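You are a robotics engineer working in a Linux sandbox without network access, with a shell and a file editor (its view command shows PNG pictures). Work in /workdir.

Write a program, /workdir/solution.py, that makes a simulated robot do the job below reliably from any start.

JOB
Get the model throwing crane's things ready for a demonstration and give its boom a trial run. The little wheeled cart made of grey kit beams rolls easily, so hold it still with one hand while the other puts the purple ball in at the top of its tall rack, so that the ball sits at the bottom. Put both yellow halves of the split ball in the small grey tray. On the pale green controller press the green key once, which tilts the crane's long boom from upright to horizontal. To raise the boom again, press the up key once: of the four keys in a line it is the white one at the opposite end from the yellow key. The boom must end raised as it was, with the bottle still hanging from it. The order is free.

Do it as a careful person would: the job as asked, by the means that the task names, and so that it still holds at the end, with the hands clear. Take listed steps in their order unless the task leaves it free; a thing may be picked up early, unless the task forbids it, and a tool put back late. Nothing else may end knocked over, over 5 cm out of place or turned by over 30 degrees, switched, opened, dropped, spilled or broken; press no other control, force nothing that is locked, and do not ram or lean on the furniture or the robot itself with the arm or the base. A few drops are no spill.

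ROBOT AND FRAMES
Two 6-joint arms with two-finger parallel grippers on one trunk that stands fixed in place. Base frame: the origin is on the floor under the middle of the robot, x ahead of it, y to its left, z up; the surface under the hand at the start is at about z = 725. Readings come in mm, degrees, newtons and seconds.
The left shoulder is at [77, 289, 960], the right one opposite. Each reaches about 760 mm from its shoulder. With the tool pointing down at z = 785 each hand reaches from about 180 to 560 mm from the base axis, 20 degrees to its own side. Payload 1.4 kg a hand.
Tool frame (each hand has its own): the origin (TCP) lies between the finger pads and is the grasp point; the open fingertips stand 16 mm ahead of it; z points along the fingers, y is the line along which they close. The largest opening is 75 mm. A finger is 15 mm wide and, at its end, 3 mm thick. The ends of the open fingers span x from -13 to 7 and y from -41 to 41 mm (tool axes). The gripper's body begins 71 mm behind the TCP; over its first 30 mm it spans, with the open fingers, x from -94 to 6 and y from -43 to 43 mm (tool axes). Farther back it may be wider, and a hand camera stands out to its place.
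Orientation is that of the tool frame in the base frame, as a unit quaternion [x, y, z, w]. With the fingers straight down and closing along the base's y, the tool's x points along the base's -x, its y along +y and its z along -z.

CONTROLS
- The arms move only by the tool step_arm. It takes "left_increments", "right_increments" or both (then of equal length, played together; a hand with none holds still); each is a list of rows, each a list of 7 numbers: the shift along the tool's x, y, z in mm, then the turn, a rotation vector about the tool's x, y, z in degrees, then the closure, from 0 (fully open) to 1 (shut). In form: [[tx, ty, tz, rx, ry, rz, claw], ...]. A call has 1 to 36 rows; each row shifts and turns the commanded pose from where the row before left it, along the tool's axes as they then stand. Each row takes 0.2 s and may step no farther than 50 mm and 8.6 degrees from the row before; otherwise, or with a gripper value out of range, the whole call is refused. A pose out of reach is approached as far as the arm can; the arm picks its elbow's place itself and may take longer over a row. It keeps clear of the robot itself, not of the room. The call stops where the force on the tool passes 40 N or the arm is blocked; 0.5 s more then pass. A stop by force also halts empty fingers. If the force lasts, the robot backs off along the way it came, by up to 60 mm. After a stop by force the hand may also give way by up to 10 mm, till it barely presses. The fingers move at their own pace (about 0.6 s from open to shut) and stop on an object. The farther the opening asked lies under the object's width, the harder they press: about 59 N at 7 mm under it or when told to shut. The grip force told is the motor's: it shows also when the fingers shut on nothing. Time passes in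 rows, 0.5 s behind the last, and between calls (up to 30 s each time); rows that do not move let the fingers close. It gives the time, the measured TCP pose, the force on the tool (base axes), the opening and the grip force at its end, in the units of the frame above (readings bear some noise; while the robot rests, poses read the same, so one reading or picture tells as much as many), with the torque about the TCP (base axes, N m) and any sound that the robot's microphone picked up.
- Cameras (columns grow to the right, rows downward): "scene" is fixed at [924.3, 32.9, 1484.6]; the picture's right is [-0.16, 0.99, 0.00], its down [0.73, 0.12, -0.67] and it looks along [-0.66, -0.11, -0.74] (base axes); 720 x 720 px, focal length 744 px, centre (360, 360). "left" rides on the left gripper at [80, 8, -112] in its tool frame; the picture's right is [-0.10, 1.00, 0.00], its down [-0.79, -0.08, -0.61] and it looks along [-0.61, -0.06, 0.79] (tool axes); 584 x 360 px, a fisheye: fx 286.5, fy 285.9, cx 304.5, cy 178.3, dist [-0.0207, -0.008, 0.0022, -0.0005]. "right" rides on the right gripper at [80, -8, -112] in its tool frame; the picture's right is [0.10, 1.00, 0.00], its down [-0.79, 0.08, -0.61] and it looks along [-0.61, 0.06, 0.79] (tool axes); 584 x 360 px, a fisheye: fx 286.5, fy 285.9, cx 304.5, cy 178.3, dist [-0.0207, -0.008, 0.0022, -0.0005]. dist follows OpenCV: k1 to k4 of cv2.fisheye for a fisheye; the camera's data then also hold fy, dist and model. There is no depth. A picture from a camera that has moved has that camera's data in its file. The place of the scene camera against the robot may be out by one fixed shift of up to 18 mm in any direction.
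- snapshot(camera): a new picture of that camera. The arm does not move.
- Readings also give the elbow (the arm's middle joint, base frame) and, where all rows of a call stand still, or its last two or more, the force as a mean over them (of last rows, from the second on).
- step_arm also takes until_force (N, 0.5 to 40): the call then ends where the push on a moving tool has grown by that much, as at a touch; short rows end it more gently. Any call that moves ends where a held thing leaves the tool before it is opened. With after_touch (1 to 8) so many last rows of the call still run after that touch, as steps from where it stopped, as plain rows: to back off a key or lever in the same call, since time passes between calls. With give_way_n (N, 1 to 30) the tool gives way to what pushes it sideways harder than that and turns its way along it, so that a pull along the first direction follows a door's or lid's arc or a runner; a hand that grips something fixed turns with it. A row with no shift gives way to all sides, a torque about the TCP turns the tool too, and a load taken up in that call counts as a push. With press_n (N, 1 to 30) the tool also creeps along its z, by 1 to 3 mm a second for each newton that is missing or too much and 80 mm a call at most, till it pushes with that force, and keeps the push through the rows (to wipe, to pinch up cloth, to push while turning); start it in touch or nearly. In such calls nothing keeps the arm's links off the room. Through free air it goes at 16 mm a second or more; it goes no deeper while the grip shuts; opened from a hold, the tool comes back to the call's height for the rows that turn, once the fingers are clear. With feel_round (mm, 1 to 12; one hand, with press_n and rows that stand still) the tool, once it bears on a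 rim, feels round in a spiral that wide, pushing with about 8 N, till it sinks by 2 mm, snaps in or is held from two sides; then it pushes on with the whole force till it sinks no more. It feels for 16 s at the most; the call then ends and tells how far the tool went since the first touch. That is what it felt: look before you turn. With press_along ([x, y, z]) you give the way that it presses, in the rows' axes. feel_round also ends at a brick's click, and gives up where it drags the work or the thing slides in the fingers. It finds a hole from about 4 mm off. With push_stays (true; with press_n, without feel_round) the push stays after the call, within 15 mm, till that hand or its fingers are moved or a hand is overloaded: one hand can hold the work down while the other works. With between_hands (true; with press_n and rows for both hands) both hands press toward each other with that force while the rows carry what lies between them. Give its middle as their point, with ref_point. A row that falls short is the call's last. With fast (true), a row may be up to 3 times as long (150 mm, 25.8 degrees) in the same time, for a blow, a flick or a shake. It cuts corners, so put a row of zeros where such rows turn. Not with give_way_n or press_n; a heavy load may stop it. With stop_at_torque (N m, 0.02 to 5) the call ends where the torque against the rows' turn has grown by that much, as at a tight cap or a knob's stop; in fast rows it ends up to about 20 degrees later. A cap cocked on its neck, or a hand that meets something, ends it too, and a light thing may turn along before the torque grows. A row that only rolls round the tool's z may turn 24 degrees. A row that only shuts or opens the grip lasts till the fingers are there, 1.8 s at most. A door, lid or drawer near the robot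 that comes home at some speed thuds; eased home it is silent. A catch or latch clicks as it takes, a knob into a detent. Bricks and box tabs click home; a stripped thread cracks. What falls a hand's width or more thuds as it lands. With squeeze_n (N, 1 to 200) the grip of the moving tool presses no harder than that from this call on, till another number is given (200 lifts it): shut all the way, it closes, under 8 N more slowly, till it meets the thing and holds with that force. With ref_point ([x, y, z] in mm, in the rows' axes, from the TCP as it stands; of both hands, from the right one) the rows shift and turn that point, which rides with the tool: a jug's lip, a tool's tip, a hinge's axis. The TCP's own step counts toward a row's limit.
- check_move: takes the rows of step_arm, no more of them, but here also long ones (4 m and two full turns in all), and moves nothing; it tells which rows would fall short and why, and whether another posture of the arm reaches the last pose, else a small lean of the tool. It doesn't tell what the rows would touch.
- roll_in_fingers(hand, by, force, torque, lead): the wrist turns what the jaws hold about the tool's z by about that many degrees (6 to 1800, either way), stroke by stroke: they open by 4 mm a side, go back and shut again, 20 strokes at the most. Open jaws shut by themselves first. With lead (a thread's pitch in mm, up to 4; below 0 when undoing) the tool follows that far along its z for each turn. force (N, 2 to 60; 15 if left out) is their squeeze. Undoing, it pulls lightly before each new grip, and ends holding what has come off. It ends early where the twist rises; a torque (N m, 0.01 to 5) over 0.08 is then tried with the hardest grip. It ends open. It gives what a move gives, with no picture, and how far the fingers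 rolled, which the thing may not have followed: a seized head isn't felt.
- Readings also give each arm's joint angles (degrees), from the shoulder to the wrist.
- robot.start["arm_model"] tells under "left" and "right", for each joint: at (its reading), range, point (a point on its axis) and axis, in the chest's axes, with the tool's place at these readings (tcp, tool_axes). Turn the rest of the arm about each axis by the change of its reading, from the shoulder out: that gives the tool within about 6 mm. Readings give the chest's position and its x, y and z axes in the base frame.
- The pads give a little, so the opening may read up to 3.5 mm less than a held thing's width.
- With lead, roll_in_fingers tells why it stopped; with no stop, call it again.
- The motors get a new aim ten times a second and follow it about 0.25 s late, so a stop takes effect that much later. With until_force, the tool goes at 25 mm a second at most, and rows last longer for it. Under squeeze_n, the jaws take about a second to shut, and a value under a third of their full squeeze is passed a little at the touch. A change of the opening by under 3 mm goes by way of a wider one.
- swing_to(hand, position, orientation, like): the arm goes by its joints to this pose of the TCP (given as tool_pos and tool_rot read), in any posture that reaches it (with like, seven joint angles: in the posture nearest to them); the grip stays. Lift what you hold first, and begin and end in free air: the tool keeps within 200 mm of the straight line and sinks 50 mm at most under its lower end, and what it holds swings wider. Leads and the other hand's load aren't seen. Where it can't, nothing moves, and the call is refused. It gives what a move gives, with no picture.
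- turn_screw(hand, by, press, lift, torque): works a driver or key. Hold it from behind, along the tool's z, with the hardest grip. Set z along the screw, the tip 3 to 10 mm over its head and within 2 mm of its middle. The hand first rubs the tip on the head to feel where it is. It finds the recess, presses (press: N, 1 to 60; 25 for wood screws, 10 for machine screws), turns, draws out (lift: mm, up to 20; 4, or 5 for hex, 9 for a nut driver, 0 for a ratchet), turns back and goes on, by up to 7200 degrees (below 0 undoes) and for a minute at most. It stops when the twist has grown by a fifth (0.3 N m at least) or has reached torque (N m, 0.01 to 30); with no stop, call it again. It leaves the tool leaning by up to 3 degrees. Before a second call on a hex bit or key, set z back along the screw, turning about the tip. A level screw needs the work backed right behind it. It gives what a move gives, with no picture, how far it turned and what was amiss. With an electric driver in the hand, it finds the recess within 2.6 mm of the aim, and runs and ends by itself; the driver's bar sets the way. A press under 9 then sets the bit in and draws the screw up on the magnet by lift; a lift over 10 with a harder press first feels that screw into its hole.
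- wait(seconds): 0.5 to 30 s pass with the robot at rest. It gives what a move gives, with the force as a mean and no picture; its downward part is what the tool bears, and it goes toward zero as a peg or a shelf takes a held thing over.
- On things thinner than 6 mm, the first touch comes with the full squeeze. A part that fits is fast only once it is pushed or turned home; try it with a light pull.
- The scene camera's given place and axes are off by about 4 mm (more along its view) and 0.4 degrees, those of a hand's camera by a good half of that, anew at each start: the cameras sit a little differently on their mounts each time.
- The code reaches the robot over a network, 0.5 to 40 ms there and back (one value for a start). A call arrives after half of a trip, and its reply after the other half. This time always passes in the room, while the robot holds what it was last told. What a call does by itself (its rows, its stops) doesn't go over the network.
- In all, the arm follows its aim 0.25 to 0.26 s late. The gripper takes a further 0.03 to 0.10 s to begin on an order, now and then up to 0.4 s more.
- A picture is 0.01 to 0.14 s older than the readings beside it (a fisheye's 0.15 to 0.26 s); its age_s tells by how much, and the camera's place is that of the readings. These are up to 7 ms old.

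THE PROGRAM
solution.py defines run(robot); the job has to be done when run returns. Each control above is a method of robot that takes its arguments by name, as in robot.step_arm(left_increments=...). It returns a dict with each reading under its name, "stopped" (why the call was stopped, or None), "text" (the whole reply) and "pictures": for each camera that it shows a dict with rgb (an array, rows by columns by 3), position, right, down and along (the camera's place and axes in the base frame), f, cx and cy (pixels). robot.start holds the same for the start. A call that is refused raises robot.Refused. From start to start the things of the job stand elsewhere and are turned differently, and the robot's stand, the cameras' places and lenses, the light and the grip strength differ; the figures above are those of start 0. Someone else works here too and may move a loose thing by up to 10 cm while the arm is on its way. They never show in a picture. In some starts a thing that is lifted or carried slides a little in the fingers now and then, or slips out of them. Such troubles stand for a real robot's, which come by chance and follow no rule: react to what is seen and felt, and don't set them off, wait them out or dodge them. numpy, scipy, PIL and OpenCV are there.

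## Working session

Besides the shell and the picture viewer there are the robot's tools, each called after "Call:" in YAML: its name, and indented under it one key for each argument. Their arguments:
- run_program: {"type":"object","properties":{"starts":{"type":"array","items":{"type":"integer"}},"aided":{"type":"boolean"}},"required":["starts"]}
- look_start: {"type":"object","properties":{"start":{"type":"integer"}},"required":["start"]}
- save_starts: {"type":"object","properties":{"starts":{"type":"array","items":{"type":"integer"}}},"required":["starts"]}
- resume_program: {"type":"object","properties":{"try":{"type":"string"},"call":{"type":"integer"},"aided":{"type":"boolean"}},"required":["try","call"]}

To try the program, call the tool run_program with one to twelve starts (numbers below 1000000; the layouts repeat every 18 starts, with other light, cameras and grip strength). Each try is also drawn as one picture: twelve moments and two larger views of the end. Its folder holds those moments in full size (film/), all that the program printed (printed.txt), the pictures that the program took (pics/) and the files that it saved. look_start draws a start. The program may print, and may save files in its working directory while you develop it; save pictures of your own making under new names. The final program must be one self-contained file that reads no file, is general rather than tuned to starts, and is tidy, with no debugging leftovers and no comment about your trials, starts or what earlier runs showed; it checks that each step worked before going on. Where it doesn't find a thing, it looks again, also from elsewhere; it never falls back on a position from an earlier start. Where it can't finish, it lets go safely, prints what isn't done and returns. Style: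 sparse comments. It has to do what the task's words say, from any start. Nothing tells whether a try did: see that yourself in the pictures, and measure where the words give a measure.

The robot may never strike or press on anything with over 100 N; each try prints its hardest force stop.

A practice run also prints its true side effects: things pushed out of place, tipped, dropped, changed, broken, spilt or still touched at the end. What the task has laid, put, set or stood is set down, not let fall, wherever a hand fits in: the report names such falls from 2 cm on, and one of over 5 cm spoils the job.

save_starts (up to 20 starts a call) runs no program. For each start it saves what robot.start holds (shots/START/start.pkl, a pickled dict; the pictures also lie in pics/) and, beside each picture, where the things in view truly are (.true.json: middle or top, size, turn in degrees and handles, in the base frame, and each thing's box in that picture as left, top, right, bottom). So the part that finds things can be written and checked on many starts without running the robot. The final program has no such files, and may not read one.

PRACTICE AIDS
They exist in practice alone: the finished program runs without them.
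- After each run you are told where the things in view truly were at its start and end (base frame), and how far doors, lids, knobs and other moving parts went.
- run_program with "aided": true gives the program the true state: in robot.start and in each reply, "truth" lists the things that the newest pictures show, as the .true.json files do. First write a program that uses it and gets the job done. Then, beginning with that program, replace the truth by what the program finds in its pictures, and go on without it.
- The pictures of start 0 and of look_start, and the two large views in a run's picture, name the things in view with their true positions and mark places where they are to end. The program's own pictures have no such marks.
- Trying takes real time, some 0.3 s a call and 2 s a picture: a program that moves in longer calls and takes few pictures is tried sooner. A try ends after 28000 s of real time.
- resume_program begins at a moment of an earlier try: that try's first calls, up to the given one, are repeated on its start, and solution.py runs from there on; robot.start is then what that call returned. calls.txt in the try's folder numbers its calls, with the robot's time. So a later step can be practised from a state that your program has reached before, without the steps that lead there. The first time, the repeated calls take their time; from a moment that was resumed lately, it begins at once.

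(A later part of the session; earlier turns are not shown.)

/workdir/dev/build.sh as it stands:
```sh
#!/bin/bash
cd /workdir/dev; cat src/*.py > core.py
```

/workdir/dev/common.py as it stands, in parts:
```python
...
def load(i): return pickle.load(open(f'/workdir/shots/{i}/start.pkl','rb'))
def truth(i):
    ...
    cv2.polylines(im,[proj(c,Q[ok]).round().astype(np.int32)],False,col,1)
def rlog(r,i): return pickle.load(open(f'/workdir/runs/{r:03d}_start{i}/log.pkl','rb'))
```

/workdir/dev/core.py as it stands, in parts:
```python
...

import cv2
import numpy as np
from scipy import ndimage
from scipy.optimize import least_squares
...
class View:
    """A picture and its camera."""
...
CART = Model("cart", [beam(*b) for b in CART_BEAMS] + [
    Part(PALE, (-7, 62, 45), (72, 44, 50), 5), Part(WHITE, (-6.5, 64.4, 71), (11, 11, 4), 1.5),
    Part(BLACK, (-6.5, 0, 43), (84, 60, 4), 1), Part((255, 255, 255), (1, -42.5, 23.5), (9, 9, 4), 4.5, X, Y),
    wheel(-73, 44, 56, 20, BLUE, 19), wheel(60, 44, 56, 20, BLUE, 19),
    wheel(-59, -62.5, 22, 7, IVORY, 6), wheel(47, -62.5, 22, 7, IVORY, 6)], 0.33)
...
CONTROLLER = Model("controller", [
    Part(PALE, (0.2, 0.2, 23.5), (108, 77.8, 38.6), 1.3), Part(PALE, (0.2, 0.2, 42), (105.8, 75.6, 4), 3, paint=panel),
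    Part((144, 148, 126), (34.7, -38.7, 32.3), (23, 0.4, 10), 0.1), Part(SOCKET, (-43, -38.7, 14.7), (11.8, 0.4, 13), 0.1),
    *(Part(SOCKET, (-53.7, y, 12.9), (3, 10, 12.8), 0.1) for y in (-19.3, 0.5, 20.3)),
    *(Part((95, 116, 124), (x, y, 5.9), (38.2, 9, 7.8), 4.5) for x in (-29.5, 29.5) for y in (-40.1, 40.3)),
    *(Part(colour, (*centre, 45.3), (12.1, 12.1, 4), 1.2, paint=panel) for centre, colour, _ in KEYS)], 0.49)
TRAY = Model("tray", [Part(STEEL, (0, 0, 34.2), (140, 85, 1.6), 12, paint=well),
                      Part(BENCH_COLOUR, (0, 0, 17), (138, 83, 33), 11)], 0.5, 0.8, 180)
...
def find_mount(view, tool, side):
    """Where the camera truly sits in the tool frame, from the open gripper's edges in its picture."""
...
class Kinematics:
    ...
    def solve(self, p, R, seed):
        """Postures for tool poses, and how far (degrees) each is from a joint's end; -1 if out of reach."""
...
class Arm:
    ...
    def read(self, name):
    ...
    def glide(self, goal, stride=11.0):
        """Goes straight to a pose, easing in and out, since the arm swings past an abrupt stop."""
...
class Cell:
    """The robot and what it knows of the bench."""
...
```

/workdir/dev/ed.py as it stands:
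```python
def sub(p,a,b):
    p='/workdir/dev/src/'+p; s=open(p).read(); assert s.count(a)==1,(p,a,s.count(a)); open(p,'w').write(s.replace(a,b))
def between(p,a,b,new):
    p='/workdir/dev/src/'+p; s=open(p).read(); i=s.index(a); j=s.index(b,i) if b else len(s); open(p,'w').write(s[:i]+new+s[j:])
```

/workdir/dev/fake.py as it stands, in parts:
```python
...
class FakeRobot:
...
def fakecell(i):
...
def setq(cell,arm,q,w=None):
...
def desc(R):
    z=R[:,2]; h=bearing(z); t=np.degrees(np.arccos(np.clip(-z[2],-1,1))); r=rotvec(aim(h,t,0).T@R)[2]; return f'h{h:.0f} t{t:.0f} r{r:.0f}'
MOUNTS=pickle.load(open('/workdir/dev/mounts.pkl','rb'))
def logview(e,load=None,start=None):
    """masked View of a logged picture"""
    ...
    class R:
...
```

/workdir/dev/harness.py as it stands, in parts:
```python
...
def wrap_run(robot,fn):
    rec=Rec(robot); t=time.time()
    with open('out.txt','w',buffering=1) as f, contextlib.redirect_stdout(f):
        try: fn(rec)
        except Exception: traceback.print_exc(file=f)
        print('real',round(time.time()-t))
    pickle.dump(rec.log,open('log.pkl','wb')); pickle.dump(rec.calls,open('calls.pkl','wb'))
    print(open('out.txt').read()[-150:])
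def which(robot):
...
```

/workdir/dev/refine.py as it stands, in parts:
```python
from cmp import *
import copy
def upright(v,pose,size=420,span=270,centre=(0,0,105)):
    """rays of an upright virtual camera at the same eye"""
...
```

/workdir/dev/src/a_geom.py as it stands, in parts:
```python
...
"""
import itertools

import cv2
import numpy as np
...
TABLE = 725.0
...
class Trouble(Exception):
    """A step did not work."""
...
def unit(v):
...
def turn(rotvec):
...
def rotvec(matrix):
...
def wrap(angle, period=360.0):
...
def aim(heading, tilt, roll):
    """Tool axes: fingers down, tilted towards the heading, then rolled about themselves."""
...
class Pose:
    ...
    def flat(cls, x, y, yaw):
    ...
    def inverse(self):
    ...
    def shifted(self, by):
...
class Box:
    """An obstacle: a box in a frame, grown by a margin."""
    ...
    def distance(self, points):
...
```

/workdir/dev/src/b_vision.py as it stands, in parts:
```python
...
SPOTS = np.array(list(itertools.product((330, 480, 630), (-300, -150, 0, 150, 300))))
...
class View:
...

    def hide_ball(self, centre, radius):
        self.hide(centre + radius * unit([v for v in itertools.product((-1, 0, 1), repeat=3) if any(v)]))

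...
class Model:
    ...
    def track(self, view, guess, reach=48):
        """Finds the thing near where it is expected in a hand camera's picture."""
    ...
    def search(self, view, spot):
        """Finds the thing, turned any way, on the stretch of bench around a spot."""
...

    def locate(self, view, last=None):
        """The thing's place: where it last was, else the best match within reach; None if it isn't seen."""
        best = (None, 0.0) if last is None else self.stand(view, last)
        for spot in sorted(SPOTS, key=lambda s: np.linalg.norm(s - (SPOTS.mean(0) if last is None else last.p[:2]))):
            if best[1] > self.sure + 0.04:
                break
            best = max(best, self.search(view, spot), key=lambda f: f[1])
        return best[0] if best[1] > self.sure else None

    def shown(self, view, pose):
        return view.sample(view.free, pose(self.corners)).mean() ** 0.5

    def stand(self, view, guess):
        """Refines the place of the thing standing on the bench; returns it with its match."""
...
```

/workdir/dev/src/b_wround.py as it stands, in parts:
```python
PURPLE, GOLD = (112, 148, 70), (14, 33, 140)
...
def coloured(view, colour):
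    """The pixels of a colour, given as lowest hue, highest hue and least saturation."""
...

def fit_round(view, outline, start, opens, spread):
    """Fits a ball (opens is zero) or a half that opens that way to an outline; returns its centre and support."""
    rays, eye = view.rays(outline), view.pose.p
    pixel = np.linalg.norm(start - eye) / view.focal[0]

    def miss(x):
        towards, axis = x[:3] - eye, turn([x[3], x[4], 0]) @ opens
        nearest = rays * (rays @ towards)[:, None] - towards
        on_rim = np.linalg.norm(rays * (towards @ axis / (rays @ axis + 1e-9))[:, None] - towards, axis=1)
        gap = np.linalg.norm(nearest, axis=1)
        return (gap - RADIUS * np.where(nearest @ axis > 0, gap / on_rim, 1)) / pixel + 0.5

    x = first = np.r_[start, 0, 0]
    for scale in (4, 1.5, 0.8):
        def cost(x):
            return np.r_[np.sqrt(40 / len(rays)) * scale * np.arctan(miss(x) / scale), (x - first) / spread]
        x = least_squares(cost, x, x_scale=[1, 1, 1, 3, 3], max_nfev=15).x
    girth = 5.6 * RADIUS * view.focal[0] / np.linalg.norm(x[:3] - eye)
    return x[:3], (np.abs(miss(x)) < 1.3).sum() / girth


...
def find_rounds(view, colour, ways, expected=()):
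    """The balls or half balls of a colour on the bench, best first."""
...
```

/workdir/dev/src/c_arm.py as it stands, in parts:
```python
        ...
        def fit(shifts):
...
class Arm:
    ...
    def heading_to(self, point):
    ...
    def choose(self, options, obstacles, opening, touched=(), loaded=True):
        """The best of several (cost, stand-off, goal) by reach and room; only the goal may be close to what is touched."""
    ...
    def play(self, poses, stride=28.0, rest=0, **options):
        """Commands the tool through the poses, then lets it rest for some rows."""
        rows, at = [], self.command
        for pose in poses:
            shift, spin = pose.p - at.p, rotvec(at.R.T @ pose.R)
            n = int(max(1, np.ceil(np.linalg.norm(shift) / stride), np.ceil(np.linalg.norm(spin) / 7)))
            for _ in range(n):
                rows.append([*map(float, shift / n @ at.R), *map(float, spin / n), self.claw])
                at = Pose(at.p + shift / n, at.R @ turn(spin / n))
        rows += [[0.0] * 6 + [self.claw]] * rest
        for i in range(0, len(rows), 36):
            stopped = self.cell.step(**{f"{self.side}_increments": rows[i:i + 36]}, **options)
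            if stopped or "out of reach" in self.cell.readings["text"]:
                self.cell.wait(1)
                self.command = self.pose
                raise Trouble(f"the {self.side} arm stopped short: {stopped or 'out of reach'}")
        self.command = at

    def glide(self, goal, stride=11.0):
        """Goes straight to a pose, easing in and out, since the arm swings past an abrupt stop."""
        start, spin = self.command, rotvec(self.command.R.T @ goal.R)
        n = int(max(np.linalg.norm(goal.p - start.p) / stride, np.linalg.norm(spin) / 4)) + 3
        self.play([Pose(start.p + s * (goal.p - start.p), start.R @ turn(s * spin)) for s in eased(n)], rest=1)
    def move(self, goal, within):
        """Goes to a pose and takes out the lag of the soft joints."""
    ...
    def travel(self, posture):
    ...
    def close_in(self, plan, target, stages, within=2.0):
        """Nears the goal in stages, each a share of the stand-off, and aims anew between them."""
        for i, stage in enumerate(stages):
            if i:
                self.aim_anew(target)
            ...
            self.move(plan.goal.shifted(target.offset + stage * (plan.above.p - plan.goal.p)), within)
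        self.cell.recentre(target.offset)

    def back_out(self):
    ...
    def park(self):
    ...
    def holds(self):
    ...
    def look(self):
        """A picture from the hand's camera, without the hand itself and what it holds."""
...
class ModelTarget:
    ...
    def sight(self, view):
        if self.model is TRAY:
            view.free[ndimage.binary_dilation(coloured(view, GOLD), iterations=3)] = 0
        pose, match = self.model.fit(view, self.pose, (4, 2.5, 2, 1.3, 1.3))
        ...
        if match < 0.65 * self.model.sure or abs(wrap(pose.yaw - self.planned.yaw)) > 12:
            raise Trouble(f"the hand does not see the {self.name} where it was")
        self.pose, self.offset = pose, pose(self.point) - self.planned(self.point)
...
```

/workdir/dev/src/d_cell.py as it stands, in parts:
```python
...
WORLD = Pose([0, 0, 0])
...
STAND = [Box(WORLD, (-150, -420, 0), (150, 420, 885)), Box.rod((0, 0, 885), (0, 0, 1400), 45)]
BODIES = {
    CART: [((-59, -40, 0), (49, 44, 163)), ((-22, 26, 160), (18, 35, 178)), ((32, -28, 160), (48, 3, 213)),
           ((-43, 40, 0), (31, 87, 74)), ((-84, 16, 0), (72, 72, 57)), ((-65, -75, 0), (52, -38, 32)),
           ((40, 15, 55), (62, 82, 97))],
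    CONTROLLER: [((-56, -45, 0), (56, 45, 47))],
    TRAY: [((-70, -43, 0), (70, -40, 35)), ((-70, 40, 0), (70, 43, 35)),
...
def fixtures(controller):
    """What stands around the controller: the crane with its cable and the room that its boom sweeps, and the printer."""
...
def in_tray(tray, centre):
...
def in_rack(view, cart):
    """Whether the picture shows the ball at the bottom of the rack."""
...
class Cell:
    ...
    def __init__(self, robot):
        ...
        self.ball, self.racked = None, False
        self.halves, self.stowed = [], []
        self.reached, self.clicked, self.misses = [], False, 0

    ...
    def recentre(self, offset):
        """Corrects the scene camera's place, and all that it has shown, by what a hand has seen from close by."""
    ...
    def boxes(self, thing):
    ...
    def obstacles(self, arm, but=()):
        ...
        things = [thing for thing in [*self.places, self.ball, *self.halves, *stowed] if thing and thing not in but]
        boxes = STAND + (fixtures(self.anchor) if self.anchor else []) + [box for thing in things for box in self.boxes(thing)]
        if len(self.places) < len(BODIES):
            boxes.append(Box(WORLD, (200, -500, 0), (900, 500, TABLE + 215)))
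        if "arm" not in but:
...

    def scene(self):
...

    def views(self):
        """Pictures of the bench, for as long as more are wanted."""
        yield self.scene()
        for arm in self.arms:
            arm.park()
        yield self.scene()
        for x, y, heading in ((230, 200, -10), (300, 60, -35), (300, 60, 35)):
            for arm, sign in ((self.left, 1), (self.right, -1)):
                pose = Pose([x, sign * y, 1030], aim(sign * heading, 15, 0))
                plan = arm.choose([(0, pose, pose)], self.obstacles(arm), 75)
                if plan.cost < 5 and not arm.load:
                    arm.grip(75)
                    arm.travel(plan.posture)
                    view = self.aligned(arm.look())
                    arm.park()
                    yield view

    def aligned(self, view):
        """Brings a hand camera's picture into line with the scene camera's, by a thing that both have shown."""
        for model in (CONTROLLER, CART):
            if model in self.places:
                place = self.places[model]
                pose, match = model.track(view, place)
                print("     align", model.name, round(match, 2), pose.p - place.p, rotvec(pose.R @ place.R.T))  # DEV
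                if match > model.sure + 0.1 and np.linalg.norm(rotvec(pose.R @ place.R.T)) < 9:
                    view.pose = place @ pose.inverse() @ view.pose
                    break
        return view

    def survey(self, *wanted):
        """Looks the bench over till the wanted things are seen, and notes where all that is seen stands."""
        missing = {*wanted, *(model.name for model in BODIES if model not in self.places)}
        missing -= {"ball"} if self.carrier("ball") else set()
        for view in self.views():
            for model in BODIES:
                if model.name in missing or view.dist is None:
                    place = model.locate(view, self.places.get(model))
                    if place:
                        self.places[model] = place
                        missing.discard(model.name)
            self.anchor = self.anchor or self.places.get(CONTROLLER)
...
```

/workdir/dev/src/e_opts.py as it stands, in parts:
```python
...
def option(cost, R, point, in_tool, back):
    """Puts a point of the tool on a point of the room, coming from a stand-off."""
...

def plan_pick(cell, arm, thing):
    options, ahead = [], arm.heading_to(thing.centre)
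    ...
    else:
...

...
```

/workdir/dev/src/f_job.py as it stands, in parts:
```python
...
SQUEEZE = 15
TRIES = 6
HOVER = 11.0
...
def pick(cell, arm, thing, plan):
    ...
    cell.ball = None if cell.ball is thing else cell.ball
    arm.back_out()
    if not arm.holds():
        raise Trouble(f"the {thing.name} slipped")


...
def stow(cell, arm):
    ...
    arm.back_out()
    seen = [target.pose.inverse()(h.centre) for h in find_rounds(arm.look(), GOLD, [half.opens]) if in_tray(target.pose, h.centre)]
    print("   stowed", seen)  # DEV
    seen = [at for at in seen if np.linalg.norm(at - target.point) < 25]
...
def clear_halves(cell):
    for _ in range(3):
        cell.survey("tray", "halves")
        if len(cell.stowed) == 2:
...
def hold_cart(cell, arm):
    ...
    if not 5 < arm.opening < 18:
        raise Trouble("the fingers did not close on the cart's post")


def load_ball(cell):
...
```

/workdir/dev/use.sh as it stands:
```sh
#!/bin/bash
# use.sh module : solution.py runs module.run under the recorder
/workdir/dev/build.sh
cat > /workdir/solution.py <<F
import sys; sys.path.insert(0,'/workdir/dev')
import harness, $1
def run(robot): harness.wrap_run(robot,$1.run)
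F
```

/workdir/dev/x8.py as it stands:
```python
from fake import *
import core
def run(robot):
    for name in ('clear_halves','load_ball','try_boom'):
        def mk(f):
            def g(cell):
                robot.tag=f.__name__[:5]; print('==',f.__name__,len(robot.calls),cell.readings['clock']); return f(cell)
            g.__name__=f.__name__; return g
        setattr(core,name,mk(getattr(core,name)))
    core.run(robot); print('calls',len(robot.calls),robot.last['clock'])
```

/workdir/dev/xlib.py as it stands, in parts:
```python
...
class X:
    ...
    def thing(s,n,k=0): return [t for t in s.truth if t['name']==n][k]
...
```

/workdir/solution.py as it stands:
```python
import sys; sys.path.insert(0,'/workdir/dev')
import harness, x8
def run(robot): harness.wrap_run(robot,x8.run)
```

```bash
cd /workdir/dev; cp -r src src_021; python - <<'E'
from ed import *
# vision
sub('b_vision.py','''    def hide_ball(self, centre, radius):''','''    def without(self, mask):
        view = copy.copy(self)
        view.free, view.layers = self.free * ~ndimage.binary_dilation(mask, iterations=3), {}
        return view

    def hide_ball(self, centre, radius):''')
sub('a_geom.py','import itertools','import copy\nimport itertools')
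between('b_vision.py','    def locate(self','    def shown','''    def locate(self, view, last=None, spots=SPOTS):
        """The thing's place, or None if it isn't seen. Where it last stood, a part of it is enough."""
        fits = [self.stand(view, last)] if last else []
        for spot in sorted(spots, key=lambda spot: np.linalg.norm(spot - (last.p[:2] if last else SPOTS.mean(0)))):
            if any(match > self.sure + 0.04 for _, match in fits):
                break
            fits.append(self.search(view, spot))
        for place, match in sorted(fits, key=lambda fit: -fit[1]):
            stayed = last and np.linalg.norm(place.p - last.p) < 40 and abs(wrap(place.yaw - last.yaw, self.period)) < 10
            if match > self.sure * (0.7 if stayed else 1):
                return place
        return None

''')
sub('b_wround.py','''def fit_round(''','''def view_for(model, view):
    """The view without what the model does not know of: the halves in the tray."""
    return view.without(coloured(view, GOLD)) if model is TRAY else view


def fit_round(''')
between('c_arm.py','''        if self.model is TRAY:
            view.free''','''            raise Trouble(f"the hand does not see the {self.name} where''','''        view = view_for(self.model, view)
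        pose, match = self.model.fit(view, self.pose, (4, 2.5, 2, 1.3, 1.3))
        point = self.pose(self.point)
        ray = unit(point - view.pose.p)
        for farther, spin in ((0, 0), (22, 0), (-22, 0), (0, 7), (0, -7)):
            if match < self.model.sure + 0.1:
                guess = Pose(point + farther * ray, turn(spin * ray)) @ self.pose.shifted(-point)
                pose, match = max((pose, match), self.model.track(view, guess), key=lambda fit: fit[1])
        if match < min(self.model.sure, 0.4) or abs(wrap(pose.yaw - self.planned.yaw)) > 14:
''')
sub('c_arm.py','''        self.cell.recentre(target.offset)
''','''        # The command is left where the hand is, lest the joints slip towards it when the fingers move.
        self.play([self.pose], rest=1)
        self.cell.recentre(target.offset)
''')
sub('c_arm.py','''        self.command = at

''','''        self.command = at
        for arm in self.cell.arms:
            if arm.load and not arm.holds():
                raise Trouble(f"the {arm.load.name} slipped")

''')
sub('f_job.py','''    arm.back_out()
    if not arm.holds():
        raise Trouble(f"the {thing.name} slipped")
''','''    arm.back_out()
''')
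sub('e_opts.py','''def plan_pick(''','''def plan_look(cell, arm, spot):
    """Where the hand's camera sees a spot of the bench past the fingertips and the cart."""
    options, screens = [], cell.boxes(CART) if CART in cell.places else []
    for heading, tilt, roll, gap in itertools.product(range(-60, 61, 20), range(0, 61, 15), range(-90, 91, 45), (170, 250, 340)):
        _, pose, _ = option(0, aim(arm.heading_to(spot) + heading, tilt, roll), spot, gap * Z, 0)
        sight = np.linspace(spot, pose(arm.mount.p), 12)
        hidden = sum((box.distance(sight) < 25).mean() for box in screens)
        options.append((0.02 * tilt + 0.01 * gap + 5 * hidden, pose, pose))
    return arm.choose(options, cell.obstacles(arm), arm.opening)


def plan_pick(''')
# cell
sub('d_cell.py','''        self.halves, self.stowed = [], []
''','''        self.halves, self.stowed, self.hints = [], [], []
''')
sub('d_cell.py','''        boxes = STAND + (fixtures(self.anchor) if self.anchor else []) + [box for thing in things for box in self.boxes(thing)]
        if len(self.places) < len(BODIES):
''','''        boxes = STAND + [box for thing in things for box in self.boxes(thing)]
        boxes += fixtures(self.anchor) if self.anchor else [Box(WORLD, (440, -900, 0), (1500, 900, 1500))]
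        if CART not in self.places:
''')
between('d_cell.py','    def views(self)',None,'''    def views(self):
        """Pictures for as long as more are wanted: the scene camera's, then the hands' of likely spots and of the rest."""
        yield self.scene()
        for arm in self.arms:
            arm.park()
        yield self.scene()
        for spot in self.hints + [np.array([x, y, TABLE]) for x in (440, 580) for y in (80, -80, -240, 240)]:
            plan, arm = min(((plan_look(self, arm, spot), arm) for arm in self.arms), key=lambda way: way[0].cost)
            print("     look", spot, arm.side, round(plan.cost, 1))  # DEV
            if plan.cost < 15:
                arm.travel(plan.posture)
                view = self.aligned(arm.look(), spot)
                arm.park()
                yield view

    def aligned(self, view, spot):
        """Brings a hand camera's picture into line with the scene camera's, by a known thing near the spot."""
        for model, place in sorted(self.places.items(), key=lambda item: np.linalg.norm(item[1].p - spot)):
            pose, match = model.track(view_for(model, view), place)
            print("     align", model.name, round(match, 2), pose.p - place.p, rotvec(pose.R @ place.R.T))  # DEV
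            if match > model.sure + 0.1 and np.linalg.norm(rotvec(pose.R @ place.R.T)) < 9:
                view.pose = place @ pose.inverse() @ view.pose
                break
        return view

    def survey(self, *wanted):
        """Looks the bench over till the wanted things are seen, and notes where all that is seen stands."""
        missing = {*wanted, *(model.name for model in BODIES if model not in self.places)}
        missing -= {arm.load.name for arm in self.arms if arm.load}
        for view in self.views():
            self.hints = []
            for name, note in (*((model.name, partial(self.note_place, model)) for model in BODIES),
                               ("ball", self.note_ball), ("half", self.note_halves)):
                if name in missing or view.dist is None:
                    seen, hints = note(view)
                    missing -= {name} if seen else set()
                    self.hints += hints if name in missing else []
            self.anchor = self.anchor or self.places.get(CONTROLLER)
            print("   survey", missing, {m.name[:4]: (*p.p[:2].round().astype(int).tolist(), round(p.yaw)) for m, p in self.places.items()}, self.ball and self.ball.centre, self.racked, *[f"{h.centre}{h.opens}" for h in self.halves], "in", *self.stowed)  # DEV
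            if not missing:
                return
        raise Trouble("cannot find the " + " and the ".join(sorted(missing)))

    # Each of these returns whether the view has shown its thing, and else where a closer look is worth while.

    def note_place(self, model, view):
        last = self.places.get(model)
        place = model.locate(view_for(model, view), last)
        if place:
            self.places[model] = place
        return place is not None, [last.p] if last else []

    def note_ball(self, view):
        found = find_rounds(view, PURPLE, [0])[:1]
        support = found[0].support if found else 0
        if support < 0.8 and CART in self.places and in_rack(view, self.places[CART]):
            self.ball, self.racked = None, True
        elif support > (0.8 if self.racked else 0.6):
            self.ball, self.racked = found[0], False
        return self.racked or support > 0.6, [ball.centre for ball in found or filter(None, [self.ball])]

    def note_halves(self, view):
        tray, free = self.places.get(TRAY), 2 - any(arm.load and arm.load.opens for arm in self.arms)
        found = find_rounds(view, GOLD, [1, -1])[:free]
        inside = [half for half in found if tray and in_tray(tray, half.centre)]
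        outside = [half for half in found if half not in inside]
        self.halves = [half for half in outside if half.support > 0.55]
        if len(inside) > len(self.stowed) or len(inside) + len(self.halves) == free:
            self.stowed = [tray.inverse()(half.centre) for half in inside]
        del self.stowed[free - len(self.halves):]
        return bool(self.halves) or len(self.stowed) == free, [half.centre for half in outside] + ([tray.p] if tray else [])
''')
sub('a_geom.py','import itertools\n','import itertools\nfrom functools import partial\n')
sub('f_job.py','cell.survey("tray", "halves")','cell.survey("tray", "half")')
sub('f_job.py','''    seen = [target.pose.inverse()(h.centre) for h in find_rounds(arm.look(), GOLD, [half.opens]) if in_tray(target.pose, h.centre)]
''','''    found = find_rounds(arm.look(), GOLD, [half.opens], [target.pose(target.point)])
    seen = [target.pose.inverse()(half.centre) for half in found if in_tray(target.pose, half.centre)]
''')
sub('f_job.py','''        raise Trouble("the fingers did not close on the cart's post")
''','''        raise Trouble("the fingers did not close on the cart's post")
    cell.places[CART] = CART.locate(cell.scene(), cell.places[CART], spots=[]) or cell.places[CART]
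''')
sub('f_job.py','TRIES = 6','TRIES = 7')
E
./build.sh; cat > t47.py <<'E'
from fake import *
# tray search in the hand views of start 31, with the halves masked
L=rlog(21,31); t=[t for t in L[25]['truth'] if t['name']=='scrap tray'][0]; print(t['centre'],t['yaw'])
for k in (15,25,29,30,31):
    v=view_for(TRAY,logview(L[k],None,31)); print(k,[(f[0].p[:2].astype(int).tolist(),round(f[0].yaw),round(float(f[1]),2)) for f in sorted([TRAY.search(v,s) for s in SPOTS],key=lambda f:-f[1])[:4]],flush=True)
g=Pose.flat(*t['centre'][:2],t['yaw'])
for k in (0,13,23):
    v=view_for(TRAY,logview(L[k])); print(k,[(f[0].p[:2].astype(int).tolist(),round(f[0].yaw),round(float(f[1]),2)) for f in [TRAY.stand(v,g),TRAY.search(v,SPOTS[7]),TRAY.search(v,SPOTS[8])]])
E
time python t47.py
```

```text
[436.0, 98.0, 742.0] 164.0
15 [([409, 86], 162, 0.62), ([409, 79], 161, 0.62), ([410, 84], 161, 0.62), ([409, 84], 161, 0.62)]
25 [([402, 84], 160, 0.64), ([402, 82], 160, 0.63), ([403, 84], 160, 0.63), ([402, 80], 160, 0.63)]
29 [([554, 214], 162, 0.5), ([569, 218], 164, 0.46), ([348, -411], 50, 0.43), ([601, 220], 170, 0.42)]
30 [([428, 84], 160, 0.76), ([428, 83], 160, 0.76), ([428, 83], 160, 0.76), ([428, 83], 160, 0.76)]
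31 [([453, 86], 163, 0.69), ([453, 86], 163, 0.68), ([452, 86], 163, 0.68), ([453, 86], 163, 0.68)]
0 [([438, 93], 164, 0.09), ([436, 80], 164, 0.44), ([436, 80], 164, 0.44)]
13 [([436, 93], 164, 0.08), ([438, 82], 164, 0.43), ([439, 82], 164, 0.42)]
23 [([438, 97], 163, 0.22), ([436, 87], 164, 0.39), ([436, 87], 164, 0.39)]
real	2m13.877s
user	2m13.347s
sys	0m0.692s
```

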